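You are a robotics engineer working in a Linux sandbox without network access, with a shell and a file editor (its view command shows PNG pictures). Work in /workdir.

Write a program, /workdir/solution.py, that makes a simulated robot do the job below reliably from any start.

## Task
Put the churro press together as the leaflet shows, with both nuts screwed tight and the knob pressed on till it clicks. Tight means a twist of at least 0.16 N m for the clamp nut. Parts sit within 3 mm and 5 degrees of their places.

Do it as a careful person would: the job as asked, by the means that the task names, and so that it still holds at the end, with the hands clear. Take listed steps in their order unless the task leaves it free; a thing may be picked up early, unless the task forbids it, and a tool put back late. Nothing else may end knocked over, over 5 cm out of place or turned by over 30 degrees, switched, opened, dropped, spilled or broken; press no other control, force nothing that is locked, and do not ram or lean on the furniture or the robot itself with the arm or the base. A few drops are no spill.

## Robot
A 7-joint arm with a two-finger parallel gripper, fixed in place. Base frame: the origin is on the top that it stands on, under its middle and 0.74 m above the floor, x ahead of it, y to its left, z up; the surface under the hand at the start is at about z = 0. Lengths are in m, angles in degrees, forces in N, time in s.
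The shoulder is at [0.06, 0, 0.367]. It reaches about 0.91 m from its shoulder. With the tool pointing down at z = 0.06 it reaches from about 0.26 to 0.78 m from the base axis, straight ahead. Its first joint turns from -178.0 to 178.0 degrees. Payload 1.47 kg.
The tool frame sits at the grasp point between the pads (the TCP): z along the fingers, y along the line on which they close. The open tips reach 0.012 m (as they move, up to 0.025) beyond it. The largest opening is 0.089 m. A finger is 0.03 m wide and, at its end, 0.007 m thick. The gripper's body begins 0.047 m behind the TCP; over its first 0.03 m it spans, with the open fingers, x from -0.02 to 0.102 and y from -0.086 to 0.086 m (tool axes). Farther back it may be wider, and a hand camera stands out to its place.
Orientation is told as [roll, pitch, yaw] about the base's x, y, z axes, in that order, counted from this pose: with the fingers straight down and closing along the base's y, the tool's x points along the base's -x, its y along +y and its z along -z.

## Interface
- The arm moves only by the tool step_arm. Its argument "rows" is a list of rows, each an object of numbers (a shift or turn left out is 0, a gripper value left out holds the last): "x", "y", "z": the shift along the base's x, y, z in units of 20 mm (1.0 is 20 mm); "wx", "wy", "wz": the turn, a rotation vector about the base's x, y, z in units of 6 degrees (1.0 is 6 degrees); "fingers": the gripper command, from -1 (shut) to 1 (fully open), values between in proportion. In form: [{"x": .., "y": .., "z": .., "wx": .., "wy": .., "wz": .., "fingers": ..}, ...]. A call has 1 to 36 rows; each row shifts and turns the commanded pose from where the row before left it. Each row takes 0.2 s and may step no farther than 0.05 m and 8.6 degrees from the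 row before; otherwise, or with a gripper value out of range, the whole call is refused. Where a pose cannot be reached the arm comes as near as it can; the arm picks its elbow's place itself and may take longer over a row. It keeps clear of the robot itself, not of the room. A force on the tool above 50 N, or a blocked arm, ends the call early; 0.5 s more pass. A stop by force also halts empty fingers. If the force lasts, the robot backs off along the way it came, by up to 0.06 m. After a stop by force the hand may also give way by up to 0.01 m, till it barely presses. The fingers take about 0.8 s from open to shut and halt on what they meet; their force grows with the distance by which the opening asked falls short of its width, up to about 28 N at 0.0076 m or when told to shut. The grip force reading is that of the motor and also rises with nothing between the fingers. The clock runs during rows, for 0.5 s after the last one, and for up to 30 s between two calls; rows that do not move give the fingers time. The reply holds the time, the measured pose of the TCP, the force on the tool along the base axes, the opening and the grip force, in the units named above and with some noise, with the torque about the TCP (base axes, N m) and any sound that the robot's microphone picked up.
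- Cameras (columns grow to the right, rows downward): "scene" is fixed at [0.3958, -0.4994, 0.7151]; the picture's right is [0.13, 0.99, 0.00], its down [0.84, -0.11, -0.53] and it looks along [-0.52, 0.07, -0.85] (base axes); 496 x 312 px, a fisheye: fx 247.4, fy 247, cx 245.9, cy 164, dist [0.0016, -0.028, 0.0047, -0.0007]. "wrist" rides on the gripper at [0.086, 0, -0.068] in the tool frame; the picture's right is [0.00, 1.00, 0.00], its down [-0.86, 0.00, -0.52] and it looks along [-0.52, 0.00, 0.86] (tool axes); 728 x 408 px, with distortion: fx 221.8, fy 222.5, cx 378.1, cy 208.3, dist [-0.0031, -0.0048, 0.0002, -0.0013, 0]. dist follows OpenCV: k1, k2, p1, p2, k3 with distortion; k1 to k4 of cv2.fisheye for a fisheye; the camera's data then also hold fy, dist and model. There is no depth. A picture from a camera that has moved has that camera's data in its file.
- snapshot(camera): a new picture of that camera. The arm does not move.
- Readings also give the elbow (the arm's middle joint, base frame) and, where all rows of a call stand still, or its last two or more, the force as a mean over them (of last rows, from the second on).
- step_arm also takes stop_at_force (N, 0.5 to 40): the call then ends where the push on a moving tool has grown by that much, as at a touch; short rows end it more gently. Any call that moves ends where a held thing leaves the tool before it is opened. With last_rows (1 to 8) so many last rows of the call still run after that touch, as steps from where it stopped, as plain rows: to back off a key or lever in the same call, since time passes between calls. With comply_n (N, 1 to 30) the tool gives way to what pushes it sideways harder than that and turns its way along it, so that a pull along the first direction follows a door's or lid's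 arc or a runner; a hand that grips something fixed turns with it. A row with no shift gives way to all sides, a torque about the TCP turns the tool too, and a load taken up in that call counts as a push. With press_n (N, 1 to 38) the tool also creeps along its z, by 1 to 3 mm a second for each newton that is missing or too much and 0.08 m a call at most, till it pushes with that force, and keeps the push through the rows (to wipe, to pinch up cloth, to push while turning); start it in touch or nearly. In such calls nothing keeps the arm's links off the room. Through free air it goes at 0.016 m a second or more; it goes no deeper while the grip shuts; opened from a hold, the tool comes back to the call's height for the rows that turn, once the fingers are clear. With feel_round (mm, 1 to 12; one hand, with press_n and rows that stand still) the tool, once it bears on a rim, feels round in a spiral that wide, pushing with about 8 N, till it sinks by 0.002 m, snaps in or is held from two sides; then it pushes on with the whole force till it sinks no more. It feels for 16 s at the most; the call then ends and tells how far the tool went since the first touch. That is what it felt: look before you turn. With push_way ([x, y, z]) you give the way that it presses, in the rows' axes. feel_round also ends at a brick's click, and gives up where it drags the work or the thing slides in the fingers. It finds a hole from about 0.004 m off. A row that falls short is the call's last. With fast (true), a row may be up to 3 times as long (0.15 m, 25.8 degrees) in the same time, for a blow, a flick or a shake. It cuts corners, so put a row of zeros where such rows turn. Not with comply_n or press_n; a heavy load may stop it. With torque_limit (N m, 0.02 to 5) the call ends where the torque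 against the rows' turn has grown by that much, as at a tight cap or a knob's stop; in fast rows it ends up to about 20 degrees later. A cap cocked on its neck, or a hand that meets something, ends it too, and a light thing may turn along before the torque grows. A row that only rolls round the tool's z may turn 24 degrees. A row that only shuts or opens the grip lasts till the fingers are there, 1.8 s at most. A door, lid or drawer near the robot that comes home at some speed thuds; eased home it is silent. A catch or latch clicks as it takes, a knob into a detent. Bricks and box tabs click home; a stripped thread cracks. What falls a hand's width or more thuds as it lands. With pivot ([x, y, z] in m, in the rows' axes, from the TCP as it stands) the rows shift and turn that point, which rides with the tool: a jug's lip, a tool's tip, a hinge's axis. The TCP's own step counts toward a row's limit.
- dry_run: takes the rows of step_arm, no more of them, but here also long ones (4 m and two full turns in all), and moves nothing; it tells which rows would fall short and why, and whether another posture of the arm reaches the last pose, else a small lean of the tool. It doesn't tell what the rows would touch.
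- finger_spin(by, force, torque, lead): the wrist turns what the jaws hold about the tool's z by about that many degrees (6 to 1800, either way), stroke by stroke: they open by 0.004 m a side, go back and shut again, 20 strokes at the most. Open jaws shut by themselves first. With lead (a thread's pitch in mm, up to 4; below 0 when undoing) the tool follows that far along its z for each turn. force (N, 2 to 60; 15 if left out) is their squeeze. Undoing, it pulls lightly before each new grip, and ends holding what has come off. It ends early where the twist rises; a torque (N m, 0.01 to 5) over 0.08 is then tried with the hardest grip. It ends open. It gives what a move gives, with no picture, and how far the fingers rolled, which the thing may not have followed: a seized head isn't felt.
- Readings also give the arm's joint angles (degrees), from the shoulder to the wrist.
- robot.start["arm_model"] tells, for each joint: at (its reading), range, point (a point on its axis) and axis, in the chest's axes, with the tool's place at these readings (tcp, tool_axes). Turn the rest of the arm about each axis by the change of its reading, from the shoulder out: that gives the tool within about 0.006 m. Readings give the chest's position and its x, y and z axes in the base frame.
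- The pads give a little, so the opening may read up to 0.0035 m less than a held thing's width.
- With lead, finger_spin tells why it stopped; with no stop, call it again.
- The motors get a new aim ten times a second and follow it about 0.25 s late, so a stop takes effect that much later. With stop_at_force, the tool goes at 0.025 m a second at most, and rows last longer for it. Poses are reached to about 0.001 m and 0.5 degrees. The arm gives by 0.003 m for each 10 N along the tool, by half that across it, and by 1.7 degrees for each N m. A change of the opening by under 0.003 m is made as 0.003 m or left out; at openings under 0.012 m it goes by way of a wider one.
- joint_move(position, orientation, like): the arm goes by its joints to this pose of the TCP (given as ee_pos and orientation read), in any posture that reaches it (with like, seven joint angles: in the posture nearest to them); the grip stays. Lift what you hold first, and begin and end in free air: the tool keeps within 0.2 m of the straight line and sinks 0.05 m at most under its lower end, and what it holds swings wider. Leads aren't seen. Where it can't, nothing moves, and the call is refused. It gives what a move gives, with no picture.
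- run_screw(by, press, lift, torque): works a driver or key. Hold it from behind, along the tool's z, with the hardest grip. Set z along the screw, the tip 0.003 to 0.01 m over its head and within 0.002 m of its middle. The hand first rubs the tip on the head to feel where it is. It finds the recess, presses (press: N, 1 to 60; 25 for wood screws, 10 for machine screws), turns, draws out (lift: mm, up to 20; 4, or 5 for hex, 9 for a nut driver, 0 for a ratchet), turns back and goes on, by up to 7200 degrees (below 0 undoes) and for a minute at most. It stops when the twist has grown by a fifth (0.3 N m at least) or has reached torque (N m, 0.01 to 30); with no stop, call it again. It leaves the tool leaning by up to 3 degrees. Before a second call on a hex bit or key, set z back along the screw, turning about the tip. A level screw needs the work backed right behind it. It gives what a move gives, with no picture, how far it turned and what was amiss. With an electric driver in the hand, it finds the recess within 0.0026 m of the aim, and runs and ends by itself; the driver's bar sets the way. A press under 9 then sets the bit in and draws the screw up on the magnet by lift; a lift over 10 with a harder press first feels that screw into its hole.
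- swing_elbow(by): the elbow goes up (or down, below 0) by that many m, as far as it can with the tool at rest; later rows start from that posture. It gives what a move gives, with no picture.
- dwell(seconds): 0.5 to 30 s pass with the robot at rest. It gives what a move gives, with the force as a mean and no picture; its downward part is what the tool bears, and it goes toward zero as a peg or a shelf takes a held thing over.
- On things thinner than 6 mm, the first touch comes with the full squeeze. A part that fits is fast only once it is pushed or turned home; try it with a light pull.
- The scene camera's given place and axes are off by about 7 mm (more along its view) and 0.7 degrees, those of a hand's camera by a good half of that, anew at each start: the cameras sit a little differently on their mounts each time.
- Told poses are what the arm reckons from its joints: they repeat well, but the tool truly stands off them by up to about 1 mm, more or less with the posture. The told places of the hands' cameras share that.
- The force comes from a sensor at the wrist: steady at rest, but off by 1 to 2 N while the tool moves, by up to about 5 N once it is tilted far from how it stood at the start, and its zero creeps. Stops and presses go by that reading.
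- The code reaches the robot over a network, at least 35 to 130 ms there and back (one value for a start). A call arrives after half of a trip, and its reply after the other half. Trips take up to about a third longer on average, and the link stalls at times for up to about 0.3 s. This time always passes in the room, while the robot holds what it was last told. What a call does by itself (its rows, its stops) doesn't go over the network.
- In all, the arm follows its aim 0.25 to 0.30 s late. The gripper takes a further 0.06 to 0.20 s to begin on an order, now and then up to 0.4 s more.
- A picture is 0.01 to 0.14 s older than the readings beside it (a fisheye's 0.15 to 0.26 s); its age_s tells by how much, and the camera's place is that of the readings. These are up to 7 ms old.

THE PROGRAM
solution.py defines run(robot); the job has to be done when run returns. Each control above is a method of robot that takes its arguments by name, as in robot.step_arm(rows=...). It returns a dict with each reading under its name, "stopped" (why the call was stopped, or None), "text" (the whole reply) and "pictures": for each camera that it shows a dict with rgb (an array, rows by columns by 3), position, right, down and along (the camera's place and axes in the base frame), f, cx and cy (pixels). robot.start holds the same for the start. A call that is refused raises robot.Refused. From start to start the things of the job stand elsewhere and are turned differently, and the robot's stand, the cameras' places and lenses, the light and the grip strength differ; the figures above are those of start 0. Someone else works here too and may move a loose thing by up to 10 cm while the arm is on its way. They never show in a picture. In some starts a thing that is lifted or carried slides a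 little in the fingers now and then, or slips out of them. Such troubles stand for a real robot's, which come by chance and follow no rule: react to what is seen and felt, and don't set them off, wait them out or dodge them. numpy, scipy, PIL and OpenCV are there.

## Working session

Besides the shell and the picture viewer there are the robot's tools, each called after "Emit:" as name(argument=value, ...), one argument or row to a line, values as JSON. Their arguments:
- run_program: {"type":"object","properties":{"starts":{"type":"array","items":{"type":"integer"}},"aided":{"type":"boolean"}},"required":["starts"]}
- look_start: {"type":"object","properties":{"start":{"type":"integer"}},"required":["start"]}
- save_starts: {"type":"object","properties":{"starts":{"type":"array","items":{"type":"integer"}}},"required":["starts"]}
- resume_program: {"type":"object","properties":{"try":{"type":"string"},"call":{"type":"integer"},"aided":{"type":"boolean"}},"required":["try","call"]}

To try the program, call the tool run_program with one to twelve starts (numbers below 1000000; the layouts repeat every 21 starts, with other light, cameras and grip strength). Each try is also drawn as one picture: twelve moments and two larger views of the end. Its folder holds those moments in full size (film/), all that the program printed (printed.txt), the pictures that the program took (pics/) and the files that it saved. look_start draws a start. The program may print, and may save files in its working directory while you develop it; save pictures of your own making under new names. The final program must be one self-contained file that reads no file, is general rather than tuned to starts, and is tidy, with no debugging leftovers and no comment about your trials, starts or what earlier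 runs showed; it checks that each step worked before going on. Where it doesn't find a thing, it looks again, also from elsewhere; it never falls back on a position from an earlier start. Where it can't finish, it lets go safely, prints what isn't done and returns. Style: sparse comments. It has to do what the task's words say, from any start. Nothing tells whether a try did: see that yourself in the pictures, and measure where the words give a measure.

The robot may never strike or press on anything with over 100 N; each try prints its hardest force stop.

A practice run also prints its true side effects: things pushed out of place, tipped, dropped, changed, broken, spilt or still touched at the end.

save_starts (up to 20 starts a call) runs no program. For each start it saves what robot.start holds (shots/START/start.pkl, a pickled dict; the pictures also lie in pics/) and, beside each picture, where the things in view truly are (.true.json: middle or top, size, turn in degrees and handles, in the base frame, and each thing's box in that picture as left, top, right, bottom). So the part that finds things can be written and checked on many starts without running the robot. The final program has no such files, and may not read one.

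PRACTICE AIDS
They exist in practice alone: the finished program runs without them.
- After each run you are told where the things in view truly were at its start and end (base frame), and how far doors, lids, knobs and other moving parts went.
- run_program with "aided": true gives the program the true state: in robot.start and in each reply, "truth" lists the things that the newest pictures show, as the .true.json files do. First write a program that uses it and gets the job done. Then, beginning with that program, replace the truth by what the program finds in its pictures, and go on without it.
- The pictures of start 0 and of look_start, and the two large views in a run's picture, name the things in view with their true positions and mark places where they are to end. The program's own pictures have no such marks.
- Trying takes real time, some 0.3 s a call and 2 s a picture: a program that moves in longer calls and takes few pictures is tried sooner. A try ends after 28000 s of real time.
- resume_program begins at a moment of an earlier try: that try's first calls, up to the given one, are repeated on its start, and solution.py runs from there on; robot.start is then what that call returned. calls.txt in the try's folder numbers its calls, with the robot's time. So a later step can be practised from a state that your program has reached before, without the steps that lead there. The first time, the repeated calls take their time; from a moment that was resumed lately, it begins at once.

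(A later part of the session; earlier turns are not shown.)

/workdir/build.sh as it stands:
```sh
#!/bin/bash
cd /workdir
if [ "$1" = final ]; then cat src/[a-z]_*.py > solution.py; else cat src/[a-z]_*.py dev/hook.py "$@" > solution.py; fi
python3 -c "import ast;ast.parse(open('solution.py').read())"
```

```bash
cd /workdir; cat src/f_plan.py; ./build.sh final; python3 -m pyflakes solution.py 2>&1 | head; python3 - <<'E'
import ast,re,collections
s=open('/workdir/solution.py').read(); t=ast.parse(s)
words=collections.Counter(re.findall(r'[A-Za-z_]\w*',s))
names=set()
for n in ast.walk(t):
    if isinstance(n,(ast.FunctionDef,ast.ClassDef)): names.add(n.name)
    elif isinstance(n,ast.Name) and isinstance(n.ctx,ast.Store): names.add(n.id)
    elif isinstance(n,ast.Attribute) and isinstance(n.ctx,ast.Store): names.add(n.attr)
    elif isinstance(n,ast.arg): names.add(n.arg)
print([n for n in names if words[n]<2])
E
```

```text
# ---------------------------------------------------------------- choosing grips and ways

Grip = namedtuple('Grip', 'at facing width tip spare fits')  # fits: good for putting the part in
Grasp = namedtuple('Grasp', 'hand grip direct')
TIPS = {'holder': 0.025, 'nozzle': 0.025, 'ring': 0.002, 'barrel': 0.083, 'plunger': 0.126, 'nut': 0.003,
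        'collar': 0.002, 'knob': 0.014}
WAISTS = {'pan': 0.009, 'holder': 0.031, 'nozzle': 0.033, 'barrel': 0.07, 'plunger': 0.06, 'nut': 0.0095,
          'collar': 0.006, 'knob': 0.022}
LEANS, ROLLS = (0, 10, 20, 30, 38, 46, 54), (0, 6, 11, 17)
HEIGHTS = (0.1, 0.16, 0.22, 0.28, 0.33, 0.38, 0.43, 0.48)
ENDS, ALL_ROUND = np.radians([0, 180]), np.radians(np.arange(0, 360, 15))


def signed(values):
    return sorted({sign * value for value in values for sign in (1, -1)}, key=abs)


def width_of(name):
    return 2 * ROD_RADIUS if name == 'plunger' else 2 * shape(name).half[1]


def grips(name, facings=ALL_ROUND):
    if name == 'pan':
        return ([Grip((0, y), a, 0.003, 0.007, 0.018, True) for y in (-0.0265, 0.0265) for a in ENDS]
                + [Grip((x, 0), a + np.pi / 2, 0.003, 0.006, 0.018, False) for x in (-0.0435, 0.0435) for a in ENDS]
                + [Grip((x, 0), a, 0.056, 0.003, 0.012, False) for x in (-0.02, 0, 0.02) for a in ENDS])
    along = np.linspace(-0.07, 0.07, 7)
    if name == 'plate':
        return ([Grip((0, y), a, 0.0083, 0.002, 0.016, True) for y in (-0.0228, 0.0228) for a in ENDS]
                + [Grip((x, 0), a, 0.054, 0.002, 0.011, False) for x in along for a in ENDS])
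    if name == 'bar':
        return [Grip((x, 0), a, 0.036, 0.002, 0.012, abs(x) < 0.001) for x in along for a in ENDS]
    return [Grip((0, 0), a, width_of(name), TIPS[kind(name)], 0.012, True) for a in facings]


def grips_as_it_lies(name, pose):
    """A level frame, and in it the grips. A toppled part is taken at its waist."""
    radial = ALL_ROUND + to_polar(pose)[0] - yaw_of(pose)
    if upright(pose):
        return pose, grips(name, radial)
    x, y, z = apply(pose, UP * WAISTS[kind(name)])
    spots, facings = ((-0.028, 0.028), ENDS) if shape(name).long else ([0], radial if tilt_of(pose) > 3 else ENDS)
    spare = 0.012 if tilt_of(pose) > 3 else 0.018
    ground = BASE_TOP * (apply(pose, shape(name).points)[:, 2].min() > ON_STAND / 2)
    return flat(x, y, yaw_of(pose), ground), [Grip((along, 0), a, width_of(name), z - ground - 0.009, spare, False)
                                              for along in spots for a in facings]


def hand_for(grip, lean=0.0, roll=0.0):
    """The tool pose in the grip's frame. A leaning finger takes the part with its lower corner."""
    axes = about_z(grip.facing) @ rotation([roll, 0, 0]) @ rotation([0, lean, 0]) @ DOWN
    aside = np.interp(abs(lean), [0, 0.26, 0.79], [0, 0.008, 0.013])
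    low = (0.015 - aside) * abs(np.sin(lean)) + (grip.width / 2 + 0.012) * abs(np.sin(roll))
    height = max(grip.tip, 0.002 + low)
    tip = np.array([*grip.at, height]) - np.sign(lean) * aside * axes[:, 0]
    return frame(tip - tip_reach(grip.width) * axes[:, 2], axes)


def backed(hand, by=0.06):
    return hand @ frame([0, 0, -by])


def lowest_of(spheres):
    return (spheres[:, 2] - spheres[:, 3]).min()


def room(hand, opening, obstacles, also=(), load=None):
    """By how much the arm stands clear of the obstacles, beyond a margin; also is only for the hand's body."""
    arm = posture(hand)
    if arm is None or abs(arm.joints[6]) > 162:
        return -1.0
    fingers, body = placed(hand, finger_spheres(round(opening, 3))), placed(hand, HAND_SPHERES)
    gaps = [clearance(fingers, obstacles) - 0.002, clearance(body, obstacles + list(also)) - 0.006,
            clearance(arm.spheres, obstacles + MOUNT[:1]) - 0.008, clearance(np.vstack([fingers, body]), MOUNT) - 0.012,
            lowest_of(body) - 0.006, lowest_of(arm.spheres) - 0.015]
    if load is not None:
        gaps.append(clearance(placed(hand, load), obstacles + MOUNT) - 0.002)
    return min(gaps)


def folded(hand):
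    """Whether the pose is so near the base that the elbow is at its stop, or a leaning hand cannot back off."""
    if hand[2, 2] > -0.85:
        back = posture(backed(hand))
        if back is None or clearance(back.spheres[1:5], MOUNT) < 0.045:
            return True
    return posture(hand).joints[3] > 177


def wrings(poses):
    """Whether the wrist passes straight while the hand leans sideways; the elbow strays there."""
    bends = [plan.joints[5] if plan else 0 for plan in map(posture, poses)]
    return any(abs(to_polar(pose)[4]) > 0.05 and (abs(bend) < 12 or bend * before < 0)
               for pose, bend, before in zip(poses, bends, bends[:1] + bends))


def wrung(hand):
    return wrings([raised(hand, up) for up in np.arange(0, 0.3 - hand[2, 3], 0.03)])


def discomfort(hand, margin, roll=0):
    return (0.015 - min(margin, 0.015)) / 0.005 + 10 * (margin < 0) + ((posture(hand).joints[6] - roll) / 150) ** 2


def settings(name, pose, hand, opening):
    """Tool poses, turned about the closing line, that set the part down; the more upright, the earlier."""
    held, found = inverse(hand) @ pose, []
    for angle in [0] if upright(pose) else np.radians(np.arange(-120, 121, 4)):
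        axes = rotation(hand[:3, 1] * angle) @ hand[:3, :3]
        if upright(frame([0], axes) @ held):
            axes = rotation(swing(axes @ held[:3, 2], UP)) @ axes
        turned = frame([0], axes)
        foot = apply(turned @ held, shape(name).points)[:, 2].min()
        fall = max(0, foot - lowest_of(placed(turned, finger_spheres(round(opening, 3)))),
                   foot + 0.008 - lowest_of(placed(turned, HAND_SPHERES)))
        wrist = fall - foot - WRIST_BACK * axes[2, 2] - WRIST_ASIDE * np.hypot(*axes[:2, 2])
        if wrist > 0.075 and fall < 0.012:
            found.append((tilt_of(turned @ held) / 0.1 + fall / 0.004, raised(turned, fall - foot)))
    return sorted(found, key=lambda item: item[0])


def grasps(name, pose, obstacles):
    """The ways to take a part that lies at the pose, the best first."""
    found, itself = [], columns_of(name, pose)
    level, choices = grips_as_it_lies(name, pose)
    slants = signed(ROLLS) if shape(name).long and upright(pose) else [0]
    for grip, lean, roll in product(choices, signed(LEANS), slants):
        if grip.width * abs(roll) > 0.41:
            continue
        hand, opening = level @ hand_for(grip, *np.radians([lean, roll])), grip.width + grip.spare
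        margin = room(hand, opening, obstacles, itself)
        if margin > -0.006 and not folded(hand):
            margin = min(margin, room(backed(hand), opening, obstacles))
            outcomes = [(0, hand)] if upright(pose) else settings(name, pose, hand, grip.width)
            if margin > -0.006 and outcomes:
                direct, effort = grip.fits and lean == roll == 0, abs(lean) / 12 + abs(roll) / 2
                detour = 0 if direct else 4 + effort + abs(grip.at[0]) / 0.04 + 2 * outcomes[0][0]
                found.append((discomfort(hand, margin) + detour + 12 * wrung(hand), Grasp(hand, grip, direct)))
    return [grasp for _, grasp in sorted(found, key=lambda item: item[0])]


def way_into_open(name, pose, table, last):
    """The level shift that takes a part farthest from other things without its running into one; unlike the last."""
    body, obstacles = placed(pose, shape(name).spheres), table.obstacles(but=name) + MOUNT
    least = [min(clearance(body, [one]), 0.004) - 0.002 for one in obstacles]

    def merit(shift):
        track = np.vstack([body + [*shift * s, 0] for s in (0.25, 0.5, 0.75, 1)])
        squeeze = min(0, *(clearance(track, [one]) - limit for one, limit in zip(obstacles, least)))
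        end = body + [*shift, 0]
        space = min(clearance(end, obstacles), -outside(end[:, :2], table.top).max() - 0.04, 0.05)
        return space + 5 * squeeze - np.linalg.norm(shift) / 10 - 0.04 * max(0, unit(shift) @ unit(last)) ** 2

    return max((about_z(angle) @ [length, 0, 0] for angle in ALL_ROUND for length in (0.05, 0.08, 0.11)), key=merit)


def rolls(name, pose):
    return 0.5 < tilt_of(pose) < 2.6 and not shape(name).long


def touch_points(name, pose, shift):
    """Efforts and points from which fingertips can draw a part: behind one that rolls, else on its top."""
    part, ahead = shape(name), unit(shift)
    if rolls(name, pose):
        across = pose[:3, 1] * (pose[:3, 1] @ ahead)
        return [(2 * rank + abs(z - WAISTS[kind(name)]) / 0.04, apply(pose, UP * z) + UP * radius - across * back)
                for _, _, z, radius in part.spheres
                for rank, back in enumerate((radius + 0.008, 0.75 * radius, 0.5 * radius))]
    middle = np.r_[part.middle(pose)[:2], apply(pose, part.points)[:, 2].max()]
    along = np.array([-0.7, -0.4, 0.4, 0.7] if part.long else [0]) * part.half[0]
    return [(abs(x) / 0.04 + 3 * y, middle + about_z(yaw_of(pose))[:, 0] * x + ahead * part.half[1] * y)
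            for x in along for y in (0, 0.6)]


def pressings(name, pose, shift, obstacles):
    """Poses with the shut fingertips at a part, from which the hand can drag it; the best first."""
    found, points = [], touch_points(name, pose, shift)
    leans = {pair for lean in signed(LEANS) for pair in ((lean, 0), (0, lean))}
    for facing, lean in product(ALL_ROUND, leans):
        turned = frame([0], about_z(facing) @ rotation(np.radians([*lean, 0])) @ DOWN)
        tips = placed(turned, finger_spheres(0))
        touching = np.r_[tips[tips[:, 2] - tips[:, 3] < lowest_of(tips) + 0.001, :2].mean(axis=0), lowest_of(tips)]
        for effort, point in points:
            hand = shifted(turned, point - touching)
            end = shifted(hand, shift - UP * rolls(name, pose) * point[2] / 2)
            margin = room(hand, 0, obstacles)
            if margin > -0.003 and not folded(hand):
                margin = min(margin, room(backed(hand), 0, obstacles), room(end, 0, obstacles))
                if margin > -0.003:
                    jerky = max(0, 25 - abs(posture(hand).joints[5])) / 3 + 12 * wrung(hand)  # with the wrist straight
                    found.append((discomfort(hand, margin) + np.hypot(*lean) / 12 + effort + jerky, hand))
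    return [hand for _, hand in sorted(found, key=lambda item: item[0])]


def crossing_room(hand, opening, obstacles, load):
    spheres = [HAND_SPHERES, finger_spheres(round(opening, 3))] + ([] if load is None else [load])
    spheres, arm = placed(hand, np.vstack(spheres)), posture(hand)
    if arm is None:
        return -1.0
    return min(clearance(spheres, obstacles + MOUNT), clearance(arm.spheres, obstacles), lowest_of(spheres) - 0.025)


def way(start, end, opening, obstacles, load=None, lowest=0.0):
    """The lowest route on which arm and load stay well clear, else the clearest; None if none is clear."""
    best, steep = (-0.004, None), max(start[2, 2], end[2, 2]) > -0.55
    for inside, erect in ((1.0, steep), (1.0, True), (0.45, True), (0.33, True)):
        for height in HEIGHTS:
            if height > max(end[2, 3] - 0.05, lowest):
                legs = route(start, end, height, inside, erect)
                margin = min([crossing_room(pose, opening, obstacles, load) for pose in legs[1]] + [1])
                if wrings(legs[0][-1:] + legs[1]):
                    margin = min(margin, 0)
                if margin > 0.02:
                    return legs
                if margin > best[0] + 0.002:
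                    best = margin, legs
    return best[1]


def kept_low(start, across, opening, obstacles, load):
    """The same crossing, but rising only where it must."""
    def at(pose, height):
        return raised(pose, min(height - pose[2, 3], 0))

    def clear(pose):
        return crossing_room(pose, opening, obstacles, load) > 0.025 and not folded(pose)

    poses, height, track = [], start[2, 3], [raised(start, HEIGHTS[-1])] + across
    for here, ahead in zip(track, across):
        before = height
        while height < ahead[2, 3] and not (clear(at(here, height)) and clear(at(ahead, height))):
            height += 0.03
        if height > before:
            foot = poses[-1] if poses else start
            top = raised(foot, min(height, ahead[2, 3]) - foot[2, 3])
            if posture(top) is None:
                return None
            poses += [foot] + between(foot, top, 0.04) + [top]
        poses.append(at(ahead, height))
    return poses + between(poses[-1], across[-1], 0.04)


def way_out(hand, opening, load, table):
    """The shortest level shift after which the load can rise past the robot's mount and the press."""
    obstacles, overhead = table.obstacles(), MOUNT + all_columns(table.fitted)
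    choices = [(0.0, np.zeros(3))]
    for length, angle in product(np.arange(0, 0.1, 0.01), np.radians(np.arange(0, 360, 20))):
        shift = about_z(angle) @ [length, 0, 0]
        if clearance(placed(raised(shifted(hand, shift), 0.05), load), overhead) > 0.008:
            margin = min(room(shifted(hand, shift * s), opening, obstacles, load=load) for s in (0.5, 1))
            if not length or margin > 0:
                return shift
            choices.append((1 + margin, shift))
    return max(choices, key=lambda choice: choice[0])[1]


def resting_places(name, held, setting, start, opening, table):
    """Free spots near the start for the setting, from which the part can be taken again from above."""
    part, obstacles = shape(name), table.obstacles(but=name)
    setting = shifted(setting, -part.middle(setting @ held)[:2])
    leaning, may_topple = setting[2, 2] > -0.97, not upright(setting @ held)
    pointing = np.arctan2(setting[1, 2], setting[0, 2]) if leaning else to_polar(start)[0]
    spots = [from_polar(a, r, 0) for a in np.radians(np.arange(-100, 101, 5)) for r in np.arange(0.28, 0.68, 0.03)]
    spots.sort(key=lambda spot: gap(spot, start))
    for space, spot in product((0.06, 0.025), spots):
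        if outside(spot[:2, 3], table.top) > -0.06 - space:
            continue
        if may_topple and space > 0.05 and room(spot @ frame([space, 0, -0.05]), opening, obstacles) < 0:
            continue
        for turn in [0] if setting[2, 2] > -0.7 else np.radians([0, 20, -20, 40, -40, 70, -70]):
            hand = flat(*spot[:2, 3], to_polar(spot)[0] - pointing + turn) @ setting
            body = placed(hand @ held, part.spheres)
            if outside(body[:, :2], table.top).max() > -0.07 or clearance(body, obstacles + MOUNT) < space:
                continue
            place = flat(*spot[:2, 3], yaw_of(hand @ held))
            again = (place @ hand_for(grip) for grip in grips(name) if grip.fits)
            if (all(room(pose, opening, obstacles) > min(0.01, lowest_of(placed(pose, HAND_SPHERES)) - 0.0065)
                    for pose in (hand, backed(hand), raised(hand, 0.06)))
                    and not (folded(hand) or wrung(hand))
                    and any(room(other, opening, obstacles) > 0.012 for other in again)):
                yield hand
                break
python3.13: No module named pyflakes
['run']
```

```bash
cd /workdir; ./build.sh final; cp solution.py /tmp/final_062.py; cp -r src /tmp/src_062; grep -c "" solution.py; grep -n "pickle\|open(\|truth" solution.py
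```

```text
1978
1197:def way_into_open(name, pose, table, last):
1510:        shift = self.vain_drag = way_into_open(name, pose, table, self.vain_drag)
```

Emit:
run_program(
  starts=[420,421,422,423,424,425,426,427,428,429,430],
)

```text
start 420: the program ran to its end; ended at 1455 s after 663 calls; force stops 0; side effects: none; picture: runs/062_start420/film.png
truly, at the start (base frame, m): press stand middle [0.278, -0.367, 0.122], turned 69.0 degrees; drip pan middle [0.289, -0.157, 0.009], turned -82.0 degrees; bridge plate middle [0.19, -0.118, 0.006], turned -80.0 degrees; nozzle holder middle [0.315, -0.005, 0.022], turned 0.0 degrees; star nozzle middle [0.395, -0.057, 0.019], turned -44.0 degrees; seal ring middle [0.333, 0.091, 0.004], turned -134.0 degrees; dough barrel middle [0.0, -0.453, 0.055], turned -7.0 degrees; dough plunger middle [0.607, -0.525, 0.076], turned 150.0 degrees; guide bar middle [0.287, -0.542, 0.007], turned 0.0 degrees; stop collar middle [0.213, -0.631, 0.006], turned -161.0 degrees; clamp nut middle [0.173, 0.064, 0.008], turned -139.0 degrees; clamp nut middle [0.183, -0.694, 0.008], turned -103.0 degrees; palm knob middle [0.436, -0.705, 0.017], turned 167.0 degrees; nozzle rest middle [0.405, -0.16, 0.016], turned 90.0 degrees; churro press leaflet middle [0.567, -0.067, 0.133], turned -89.0 degrees
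truly, at the end (base frame, m): press stand middle [0.277, -0.367, 0.122], turned 69.0 degrees; drip pan middle [0.276, -0.366, 0.024], turned -111.0 degrees; bridge plate middle [0.278, -0.366, 0.081], turned -111.0 degrees; nozzle holder middle [0.278, -0.367, 0.095], turned -61.0 degrees; dough barrel middle [0.278, -0.366, 0.163], turned 33.0 degrees; dough plunger middle [0.277, -0.367, 0.184], turned 149.0 degrees; guide bar middle [0.277, -0.367, 0.225], turned -111.0 degrees; stop collar middle [0.277, -0.367, 0.238], turned 144.0 degrees; clamp nut middle [0.305, -0.294, 0.24], turned 126.0 degrees; clamp nut middle [0.249, -0.439, 0.24], turned -13.0 degrees; palm knob middle [0.277, -0.367, 0.265], turned 161.0 degrees
Setback with the collar: the part slipped out of the fingers.
The churro press is put together.

start 421: the program ran to its end; ended at 1217 s after 541 calls; force stops 0; side effects: none; picture: runs/062_start421/film.png
truly, at the start (base frame, m): press stand middle [0.408, 0.029, 0.122], turned -133.0 degrees; drip pan middle [0.614, 0.191, 0.009], turned -36.0 degrees; bridge plate middle [0.513, 0.293, 0.006], turned -120.0 degrees; nozzle holder middle [0.835, 0.238, 0.022], turned 62.0 degrees; star nozzle middle [0.585, 0.011, 0.019], turned 16.0 degrees; seal ring middle [0.712, 0.222, 0.004], turned 109.0 degrees; dough barrel middle [0.5, -0.144, 0.055], turned -133.0 degrees; dough plunger middle [0.465, -0.248, 0.076], turned 97.0 degrees; guide bar middle [0.181, -0.282, 0.007], turned 111.0 degrees; stop collar middle [0.481, -0.047, 0.006], turned -51.0 degrees; clamp nut middle [0.762, 0.366, 0.008], turned -61.0 degrees; clamp nut middle [0.227, -0.016, 0.008], turned 56.0 degrees; palm knob middle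 [0.317, -0.184, 0.017], turned -81.0 degrees; nozzle rest middle [0.668, 0.095, 0.016], turned 45.0 degrees; churro press leaflet middle [0.8, -0.037, 0.133], turned -135.0 degrees
truly, at the end (base frame, m): press stand middle [0.408, 0.029, 0.122], turned -133.0 degrees; drip pan middle [0.408, 0.029, 0.024], turned -132.0 degrees; bridge plate middle [0.409, 0.03, 0.081], turned -133.0 degrees; nozzle holder middle [0.408, 0.029, 0.095], turned 48.0 degrees; dough barrel middle [0.409, 0.029, 0.163], turned -95.0 degrees; guide bar middle [0.409, 0.029, 0.225], turned -133.0 degrees; stop collar middle [0.409, 0.029, 0.238], turned -100.0 degrees; clamp nut middle [0.355, -0.028, 0.24], turned 21.0 degrees; clamp nut middle [0.461, 0.087, 0.24], turned 1.0 degrees; palm knob middle [0.409, 0.028, 0.265], turned -38.0 degrees
The churro press is put together.

start 422: the program ran to its end; ended at 1271 s after 611 calls; force stops 0; side effects: churro knob on the floor; picture: runs/062_start422/film.png
truly, at the start (base frame, m): press stand middle [0.503, -0.044, 0.122], turned 138.0 degrees; drip pan middle [0.349, 0.115, 0.009], turned -53.0 degrees; bridge plate middle [0.232, -0.012, 0.006], turned -25.0 degrees; nozzle holder middle [0.189, 0.271, 0.022], turned -158.0 degrees; star nozzle middle [0.226, 0.353, 0.019], turned 34.0 degrees; seal ring middle [0.295, 0.227, 0.004], turned 31.0 degrees; dough barrel middle [0.578, -0.257, 0.055], turned 85.0 degrees; dough plunger middle [0.676, -0.152, 0.076], turned -47.0 degrees; guide bar middle [0.619, -0.345, 0.007], turned 55.0 degrees; stop collar middle [0.638, -0.001, 0.006], turned -109.0 degrees; clamp nut middle [0.315, 0.318, 0.008], turned 2.0 degrees; clamp nut middle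 [0.343, -0.237, 0.008], turned 35.0 degrees; palm knob middle [0.82, -0.299, 0.017], turned 112.0 degrees; nozzle rest middle [0.4, 0.173, 0.016], turned 135.0 degrees; churro press leaflet middle [0.537, 0.296, 0.133], turned -46.0 degrees
truly, at the end (base frame, m): press stand middle [0.502, -0.044, 0.122], turned 138.0 degrees; drip pan middle [0.502, -0.045, 0.024], turned -42.0 degrees; bridge plate middle [0.503, -0.044, 0.081], turned -42.0 degrees; nozzle holder middle [0.503, -0.044, 0.095], turned 130.0 degrees; dough barrel middle [0.503, -0.045, 0.163], turned 108.0 degrees; dough plunger middle [0.502, -0.045, 0.184], turned -40.0 degrees; guide bar middle [0.502, -0.045, 0.225], turned -42.0 degrees; stop collar middle [0.502, -0.044, 0.238], turned -116.0 degrees; clamp nut middle [0.56, -0.097, 0.24], turned -49.0 degrees; clamp nut middle [0.445, 0.008, 0.24], turned 151.0 degrees
Setback with the knob: the part slipped out of the fingers.
Stopped: the knob is not to be seen. Not fitted: knob.

start 423: the program ran to its end; ended at 1114 s after 483 calls; force stops 0; side effects: none; picture: runs/062_start423/film.png
truly, at the start (base frame, m): press stand middle [0.478, 0.041, 0.122], turned -139.0 degrees; drip pan middle [0.737, 0.147, 0.009], turned -158.0 degrees; bridge plate middle [0.489, 0.313, 0.006], turned -159.0 degrees; nozzle holder middle [0.623, 0.225, 0.022], turned 121.0 degrees; star nozzle middle [0.637, 0.405, 0.019], turned 22.0 degrees; seal ring middle [0.711, 0.36, 0.004], turned 74.0 degrees; dough barrel middle [0.538, -0.142, 0.055], turned -68.0 degrees; dough plunger middle [0.373, -0.122, 0.076], turned 28.0 degrees; guide bar middle [0.299, -0.216, 0.007], turned -42.0 degrees; stop collar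 middle [0.543, -0.234, 0.006], turned -150.0 degrees; clamp nut middle [0.565, -0.02, 0.008], turned 47.0 degrees; clamp nut middle [0.258, -0.022, 0.008], turned 31.0 degrees; palm knob middle [0.364, -0.376, 0.017], turned -111.0 degrees; nozzle rest middle [0.668, 0.095, 0.016], turned 45.0 degrees
truly, at the end (base frame, m): press stand middle [0.478, 0.041, 0.122], turned -139.0 degrees; drip pan middle [0.478, 0.042, 0.024], turned -139.0 degrees; bridge plate middle [0.479, 0.041, 0.081], turned -139.0 degrees; nozzle holder middle [0.479, 0.041, 0.095], turned 108.0 degrees; dough barrel middle [0.479, 0.041, 0.163], turned -47.0 degrees; guide bar middle [0.478, 0.042, 0.225], turned 41.0 degrees; clamp nut middle [0.536, 0.092, 0.24], turned 139.0 degrees; clamp nut middle [0.419, -0.011, 0.24], turned 112.0 degrees; palm knob middle [0.478, 0.041, 0.265], turned -56.0 degrees; nozzle rest middle [0.668, 0.095, 0.016], turned 45.0 degrees
The churro press is put together.

start 424: the program ran to its end; ended at 1592 s after 835 calls; force stops 0; side effects: none; picture: runs/062_start424/film.png
truly, at the start (base frame, m): press stand middle [0.506, 0.167, 0.122], turned -58.0 degrees; drip pan middle [0.31, 0.082, 0.009], turned -21.0 degrees; bridge plate middle [0.356, -0.056, 0.006], turned 22.0 degrees; nozzle holder middle [0.195, 0.254, 0.022], turned 18.0 degrees; star nozzle middle [0.318, 0.254, 0.023], turned -13.0 degrees; dough barrel middle [0.713, 0.256, 0.055], turned -20.0 degrees; dough plunger middle [0.769, 0.352, 0.076], turned -93.0 degrees; guide bar middle [0.77, 0.092, 0.007], turned -163.0 degrees; stop collar middle [0.587, -0.013, 0.006], turned 114.0 degrees; clamp nut middle [0.193, 0.103, 0.008],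 turned -124.0 degrees; clamp nut middle [0.704, 0.331, 0.008], turned -113.0 degrees; palm knob middle [0.67, -0.16, 0.017], turned -145.0 degrees; churro press leaflet middle [0.288, 0.443, 0.133], turned -2.0 degrees; nozzle rest middle [0.318, 0.254, 0.016], turned 167.0 degrees
truly, at the end (base frame, m): press stand middle [0.506, 0.167, 0.122], turned -58.0 degrees; drip pan middle [0.508, 0.167, 0.024], turned -58.0 degrees; bridge plate middle [0.506, 0.168, 0.081], turned -58.0 degrees; nozzle holder middle [0.507, 0.168, 0.095], turned -33.0 degrees; dough barrel middle [0.507, 0.169, 0.163], turned -33.0 degrees; dough plunger middle [0.507, 0.17, 0.184], turned -102.0 degrees; guide bar middle [0.506, 0.168, 0.225], turned 122.0 degrees; stop collar middle [0.507, 0.17, 0.238], turned 132.0 degrees; clamp nut middle [0.465, 0.233, 0.24], turned -49.0 degrees; clamp nut middle [0.548, 0.101, 0.24], turned -69.0 degrees; palm knob middle [0.507, 0.17, 0.265], turned -110.0 degrees
Setback with the ring: the part slipped out of the fingers.
Setback with the ring: the part slipped out of the fingers.
Setback with the ring: the part slipped out of the fingers.
The churro press is put together.

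start 425: the program ran to its end; ended at 1209 s after 516 calls; force stops 0; side effects: none; picture: runs/062_start425/film.png
truly, at the start (base frame, m): press stand middle [0.305, -0.16, 0.122], turned -90.0 degrees; drip pan middle [0.287, 0.026, 0.009], turned 108.0 degrees; bridge plate middle [0.182, 0.129, 0.006], turned -104.0 degrees; nozzle holder middle [0.397, 0.125, 0.022], turned 163.0 degrees; star nozzle middle [0.45, -0.258, 0.019], turned -144.0 degrees; seal ring middle [0.409, 0.24, 0.004], turned 159.0 degrees; dough barrel middle [0.219, -0.339, 0.055], turned 172.0 degrees; dough plunger middle [0.52, -0.371, 0.076], turned 138.0 degrees; guide bar middle [0.199, -0.519, 0.007], turned 137.0 degrees; stop collar middle [0.326, -0.506, 0.006], turned -151.0 degrees; clamp nut middle [0.341, 0.223, 0.008], turned -86.0 degrees; clamp nut middle [0.416, -0.118, 0.008], turned -149.0 degrees; palm knob middle [0.415, -0.034, 0.017], turned -75.0 degrees; nozzle rest middle [0.405, 0.04, 0.016], turned 90.0 degrees
truly, at the end (base frame, m): press stand middle [0.305, -0.16, 0.122], turned -90.0 degrees; drip pan middle [0.304, -0.16, 0.024], turned -90.0 degrees; bridge plate middle [0.305, -0.16, 0.081], turned 90.0 degrees; nozzle holder middle [0.305, -0.159, 0.095], turned 92.0 degrees; dough barrel middle [0.305, -0.16, 0.163], turned -158.0 degrees; guide bar middle [0.304, -0.16, 0.225], turned 90.0 degrees; stop collar middle [0.305, -0.16, 0.238], turned -121.0 degrees; clamp nut middle [0.305, -0.082, 0.24], turned -69.0 degrees; clamp nut middle [0.305, -0.238, 0.24], turned -115.0 degrees; palm knob middle [0.305, -0.16, 0.265], turned -104.0 degrees
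The churro press is put together.

start 426: the program ran to its end; ended at 1404 s after 641 calls; force stops 0; side effects: none; picture: runs/062_start426/film.png
truly, at the start (base frame, m): press stand middle [0.302, 0.233, 0.122], turned -92.0 degrees; drip pan middle [0.417, 0.537, 0.009], turned 145.0 degrees; bridge plate middle [0.113, 0.475, 0.006], turned -61.0 degrees; nozzle holder middle [0.245, 0.459, 0.022], turned -51.0 degrees; star nozzle middle [0.301, 0.605, 0.019], turned 2.0 degrees; seal ring middle [0.293, 0.698, 0.004], turned -33.0 degrees; dough barrel middle [0.181, -0.19, 0.055], turned 46.0 degrees; dough plunger middle [0.4, 0.059, 0.076], turned 58.0 degrees; guide bar middle [0.319, -0.043, 0.007], turned -159.0 degrees; stop collar middle [0.529, 0.177, 0.006], turned -64.0 degrees; clamp nut middle [0.34, 0.416, 0.008], turned -174.0 degrees; clamp nut middle [0.448, -0.074, 0.008], turned 78.0 degrees; palm knob middle [0.434, 0.365, 0.017], turned -67.0 degrees
truly, at the end (base frame, m): press stand middle [0.302, 0.233, 0.122], turned -92.0 degrees; drip pan middle [0.301, 0.233, 0.024], turned -92.0 degrees; bridge plate middle [0.302, 0.232, 0.081], turned -92.0 degrees; nozzle holder middle [0.302, 0.233, 0.095], turned -79.0 degrees; dough barrel middle [0.301, 0.233, 0.163], turned -103.0 degrees; guide bar middle [0.302, 0.233, 0.225], turned -92.0 degrees; stop collar middle [0.301, 0.233, 0.238], turned 47.0 degrees; clamp nut middle [0.299, 0.155, 0.24], turned -121.0 degrees; clamp nut middle [0.304, 0.311, 0.24], turned -141.0 degrees; palm knob middle [0.301, 0.233, 0.265], turned -84.0 degrees
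Setback with the barrel: the part slipped out of the fingers.
Setback with the barrel: the part slipped out of the fingers.
The churro press is put together.

start 427: the program ran to its end; ended at 1397 s after 631 calls; force stops 0; side effects: none; picture: runs/062_start427/film.png
truly, at the start (base frame, m): press stand middle [0.256, 0.1, 0.122], turned 165.0 degrees; drip pan middle [0.219, 0.405, 0.009], turned 129.0 degrees; bridge plate middle [0.063, 0.292, 0.006], turned -72.0 degrees; nozzle holder middle [0.278, 0.521, 0.022], turned -165.0 degrees; star nozzle middle [0.216, 0.281, 0.019], turned -106.0 degrees; seal ring middle [0.357, 0.372, 0.004], turned -164.0 degrees; dough barrel middle [0.444, -0.206, 0.055], turned -102.0 degrees; dough plunger middle [0.354, -0.149, 0.076], turned -14.0 degrees; guide bar middle [0.064, -0.323, 0.007], turned -159.0 degrees; stop collar middle [0.344, -0.062, 0.006], turned -27.0 degrees; clamp nut middle [0.0, -0.174, 0.008], turned 117.0 degrees; palm knob middle [0.321, -0.268, 0.017], turned 124.0 degrees; churro press leaflet middle [0.543, 0.313, 0.133], turned -89.0 degrees; nozzle rest middle [0.355, 0.29, 0.016], turned 90.0 degrees
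truly, at the end (base frame, m): press stand middle [0.256, 0.101, 0.122], turned 166.0 degrees; drip pan middle [0.257, 0.1, 0.024], turned -14.0 degrees; bridge plate middle [0.257, 0.101, 0.081], turned 166.0 degrees; nozzle holder middle [0.257, 0.1, 0.095], turned 146.0 degrees; dough barrel middle [0.256, 0.1, 0.163], turned -77.0 degrees; guide bar middle [0.256, 0.101, 0.225], turned -14.0 degrees; stop collar middle [0.256, 0.101, 0.238], turned -57.0 degrees; clamp nut middle [0.332, 0.081, 0.24], turned -156.0 degrees; clamp nut middle [0.181, 0.12, 0.24], turned -139.0 degrees; palm knob middle [0.256, 0.101, 0.265], turned 174.0 degrees; churro press leaflet middle [0.543, 0.313, 0.133], turned -89.0 degrees; nozzle rest middle [0.355, 0.29, 0.016], turned 90.0 degrees
Setback with the plate: the part slipped out of the fingers.
The churro press is put together.

start 428: the program ran to its end; ended at 1202 s after 545 calls; force stops 0; side effects: none; picture: runs/062_start428/film.png
truly, at the start (base frame, m): press stand middle [0.284, -0.351, 0.122], turned -85.0 degrees; drip pan middle [0.285, -0.087, 0.009], turned 98.0 degrees; bridge plate middle [0.123, -0.221, 0.006], turned -89.0 degrees; nozzle holder middle [0.406, 0.045, 0.022], turned 144.0 degrees; star nozzle middle [0.411, -0.26, 0.019], turned -69.0 degrees; seal ring middle [0.425, -0.087, 0.004], turned 131.0 degrees; dough barrel middle [0.43, -0.493, 0.055], turned -163.0 degrees; dough plunger middle [0.422, -0.719, 0.076], turned -128.0 degrees; guide bar middle [0.078, -0.524, 0.007], turned 14.0 degrees; stop collar middle [0.239, -0.614, 0.006], turned -107.0 degrees; clamp nut middle [0.184, -0.011, 0.008], turned -91.0 degrees; clamp nut middle [0.24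, -0.528, 0.008], turned -41.0 degrees; palm knob middle [0.326, -0.522, 0.017], turned 167.0 degrees
truly, at the end (base frame, m): press stand middle [0.283, -0.351, 0.122], turned -85.0 degrees; drip pan middle [0.284, -0.35, 0.024], turned 95.0 degrees; bridge plate middle [0.284, -0.35, 0.081], turned -85.0 degrees; nozzle holder middle [0.284, -0.351, 0.095], turned 63.0 degrees; dough barrel middle [0.284, -0.352, 0.163], turned -169.0 degrees; guide bar middle [0.284, -0.351, 0.225], turned 95.0 degrees; clamp nut middle [0.277, -0.273, 0.24], turned -179.0 degrees; clamp nut middle [0.29, -0.428, 0.24], turned 11.0 degrees; palm knob middle [0.284, -0.351, 0.265], turned 172.0 degrees
The churro press is put together.

start 429: the program ran to its end; ended at 1226 s after 576 calls; force stops 0; side effects: none; picture: runs/062_start429/film.png
truly, at the start (base frame, m): press stand middle [0.51, -0.132, 0.122], turned -48.0 degrees; drip pan middle [0.362, -0.018, 0.009], turned -35.0 degrees; bridge plate middle [0.24, -0.079, 0.006], turned -66.0 degrees; nozzle holder middle [0.191, 0.185, 0.022], turned 144.0 degrees; star nozzle middle [0.594, -0.03, 0.019], turned 74.0 degrees; seal ring middle [0.393, 0.117, 0.004], turned -43.0 degrees; dough barrel middle [0.454, -0.336, 0.055], turned -157.0 degrees; dough plunger middle [0.839, -0.271, 0.076], turned -11.0 degrees; guide bar middle [0.639, -0.461, 0.007], turned -116.0 degrees; stop collar middle [0.633, -0.279, 0.006], turned 22.0 degrees; clamp nut middle [0.415, 0.224, 0.008], turned 118.0 degrees; clamp nut middle [0.762, -0.329, 0.008], turned -53.0 degrees; palm knob middle [0.716, -0.092, 0.017], turned -111.0 degrees; nozzle rest middle [0.47, 0.103, 0.016], turned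 135.0 degrees; churro press leaflet middle [0.612, 0.234, 0.133], turned -45.0 degrees
truly, at the end (base frame, m): press stand middle [0.51, -0.132, 0.122], turned -48.0 degrees; drip pan middle [0.511, -0.133, 0.024], turned 132.0 degrees; bridge plate middle [0.51, -0.133, 0.081], turned -48.0 degrees; nozzle holder middle [0.511, -0.133, 0.095], turned 121.0 degrees; dough barrel middle [0.511, -0.132, 0.163], turned -141.0 degrees; guide bar middle [0.51, -0.132, 0.225], turned -48.0 degrees; stop collar middle [0.511, -0.132, 0.238], turned 99.0 degrees; clamp nut middle [0.458, -0.074, 0.24], turned -149.0 degrees; clamp nut middle [0.562, -0.19, 0.24], turned -14.0 degrees; palm knob middle [0.511, -0.132, 0.265], turned -119.0 degrees
Setback with the barrel: the part slipped out of the fingers.
The churro press is put together.

start 430: the program ran to its end; ended at 1227 s after 540 calls; force stops 0; side effects: none; picture: runs/062_start430/film.png
truly, at the start (base frame, m): press stand middle [0.291, -0.044, 0.122], turned -84.0 degrees; drip pan middle [0.396, 0.307, 0.009], turned -168.0 degrees; bridge plate middle [0.176, 0.216, 0.006], turned -77.0 degrees; nozzle holder middle [0.462, 0.411, 0.022], turned -164.0 degrees; star nozzle middle [0.43, 0.014, 0.019], turned -77.0 degrees; seal ring middle [0.341, 0.203, 0.004], turned 173.0 degrees; dough barrel middle [0.442, -0.122, 0.055], turned -171.0 degrees; dough plunger middle [0.212, -0.212, 0.076], turned 113.0 degrees; guide bar middle [0.236, -0.447, 0.007], turned -105.0 degrees; stop collar middle [0.503, -0.152, 0.006], turned -94.0 degrees; clamp nut middle [0.264, 0.205, 0.008], turned -18.0 degrees; clamp nut middle [0.278, -0.217, 0.008], turned 119.0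 degrees; palm knob middle [0.357, -0.251, 0.017], turned -136.0 degrees; nozzle rest middle [0.405, 0.14, 0.016], turned 90.0 degrees; churro press leaflet middle [0.598, 0.148, 0.133], turned -90.0 degrees
truly, at the end (base frame, m): press stand middle [0.291, -0.044, 0.122], turned -84.0 degrees; drip pan middle [0.292, -0.045, 0.024], turned 96.0 degrees; bridge plate middle [0.292, -0.043, 0.081], turned 96.0 degrees; nozzle holder middle [0.291, -0.044, 0.095], turned 93.0 degrees; dough barrel middle [0.291, -0.046, 0.163], turned -171.0 degrees; guide bar middle [0.291, -0.044, 0.225], turned -84.0 degrees; stop collar middle [0.292, -0.045, 0.238], turned -80.0 degrees; clamp nut middle [0.283, 0.034, 0.24], turned 28.0 degrees; clamp nut middle [0.299, -0.121, 0.24], turned -151.0 degrees; palm knob middle [0.292, -0.045, 0.265], turned -105.0 degrees; churro press leaflet middle [0.598, 0.148, 0.133], turned -90.0 degrees
Setback with the pan: the part slipped out of the fingers.
The churro press is put together.
```

```bash
cd /workdir; cat runs/062_start422/printed.txt; grep -n "left the tool\|thud\|slip" runs/062_start422/calls.txt | head; sed -n '470,520p' runs/062_start422/calls.txt | cut -c1-200
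```

```text
Setback with the knob: the part slipped out of the fingers.
Stopped: the knob is not to be seen. Not fitted: knob.
470 1083.8 s dry_run
471 1083.9 s dry_run
472 1087.2 s step_arm
473 1089.3 s step_arm
474 1091.3 s step_arm
475 1094.0 s step_arm
476 1095.0 s step_arm
477 1096.1 s dwell
478 1097.5 s step_arm
479 1099.1 s step_arm
480 1102.2 s step_arm
481 1103.4 s step_arm
482 1104.8 s joint_move
483 1105.4 s dry_run
484 1107.4 s step_arm
485 1107.5 s snapshot
486 1108.7 s step_arm
487 1116.8 s step_arm
488 1116.9 s snapshot
489 1117.9 s step_arm
490 1121.1 s step_arm
491 1122.3 s step_arm
492 1122.3 s snapshot
493 1123.9 s step_arm
494 1124.1 s dry_run
495 1127.5 s step_arm
496 1129.1 s dwell
497 1130.7 s step_arm
498 1132.3 s step_arm
499 1133.7 s step_arm
500 1136.2 s step_arm
501 1137.4 s joint_move
502 1139.1 s step_arm
503 1140.3 s joint_move
504 1141.2 s step_arm
505 1141.3 s snapshot
506 1143.3 s step_arm
507 1144.3 s step_arm
508 1144.4 s snapshot
509 1146.2 s step_arm
510 1147.3 s joint_move
511 1148.5 s step_arm
512 1148.6 s snapshot
513 1150.8 s step_arm
514 1151.8 s step_arm
515 1151.8 s snapshot
516 1154.0 s step_arm
517 1155.2 s joint_move
518 1156.2 s step_arm
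519 1156.3 s snapshot
520 1158.2 s step_arm
```

View /workdir/runs/062_start422/film.png

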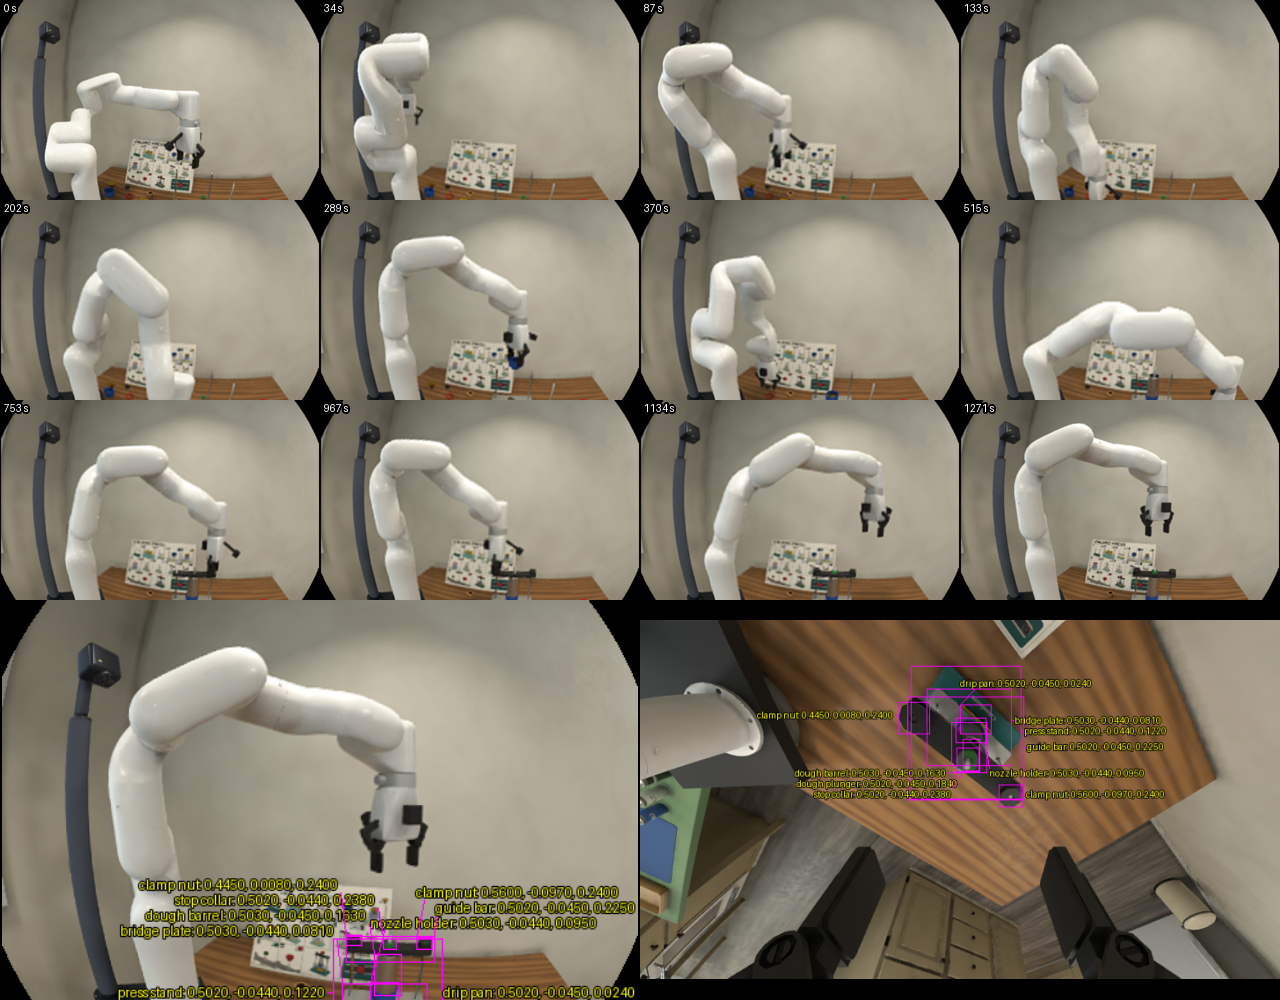

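```bash
cd /workdir; ./build.sh; cat dev/story.py | head -40
```

```text
import sys,re,pickle
run,name=sys.argv[1],sys.argv[2]
for l in open(f'/workdir/runs/{run}/log.txt'):
    l=l.rstrip()
    if m:=re.search(r'picture v(\d+)',l):
        d=pickle.load(open(f'/workdir/runs/{run}/v{m.group(1)}.pkl','rb'))
        ts=[(t['centre'],t['yaw'],t['tilt']) for t in d.get('truth') or [] if name in t['name']]
        if ts!=globals().get('last'): print('      v'+m.group(1),ts)
        last=ts
    elif re.match(r'< (locate|close_on|hover_over None|spot_for|search|drag|verify)|! |> drag|> set_down',l) or 'left the tool' in l or 'thud' in l or 'leant' in l: print(l[:int(sys.argv[3]) if len(sys.argv)>3 else 110])
```

Emit:
run_program(
  starts=[422],
  aided=true,
)

```text
start 422: the program ran to its end; ended at 1526 s after 641 calls; force stops 0; side effects: none; picture: runs/063_start422/film.png
truly, at the start (base frame, m): press stand middle [0.503, -0.044, 0.122], turned 138.0 degrees; drip pan middle [0.349, 0.115, 0.009], turned -53.0 degrees; bridge plate middle [0.232, -0.012, 0.006], turned -25.0 degrees; nozzle holder middle [0.189, 0.271, 0.022], turned -158.0 degrees; star nozzle middle [0.226, 0.353, 0.019], turned 34.0 degrees; seal ring middle [0.295, 0.227, 0.004], turned 31.0 degrees; dough barrel middle [0.578, -0.257, 0.055], turned 85.0 degrees; dough plunger middle [0.676, -0.152, 0.076], turned -47.0 degrees; guide bar middle [0.619, -0.345, 0.007], turned 55.0 degrees; stop collar middle [0.638, -0.001, 0.006], turned -109.0 degrees; clamp nut middle [0.315, 0.318, 0.008], turned 2.0 degrees; clamp nut middle [0.343, -0.237, 0.008], turned 35.0 degrees; palm knob middle [0.82, -0.299, 0.017], turned 112.0 degrees; nozzle rest middle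 [0.4, 0.173, 0.016], turned 135.0 degrees; churro press leaflet middle [0.537, 0.296, 0.133], turned -46.0 degrees
truly, at the end (base frame, m): press stand middle [0.503, -0.044, 0.122], turned 138.0 degrees; drip pan middle [0.503, -0.045, 0.024], turned -42.0 degrees; bridge plate middle [0.503, -0.044, 0.081], turned -42.0 degrees; nozzle holder middle [0.502, -0.044, 0.095], turned 129.0 degrees; dough barrel middle [0.503, -0.044, 0.163], turned 104.0 degrees; guide bar middle [0.503, -0.045, 0.225], turned -42.0 degrees; stop collar middle [0.504, -0.044, 0.238], turned -114.0 degrees; clamp nut middle [0.56, -0.097, 0.24], turned -103.0 degrees; clamp nut middle [0.445, 0.008, 0.24], turned 146.0 degrees; palm knob middle [0.504, -0.044, 0.265], turned 169.0 degrees
Setback with the collar: the collar does not go in.
The churro press is put together.
```

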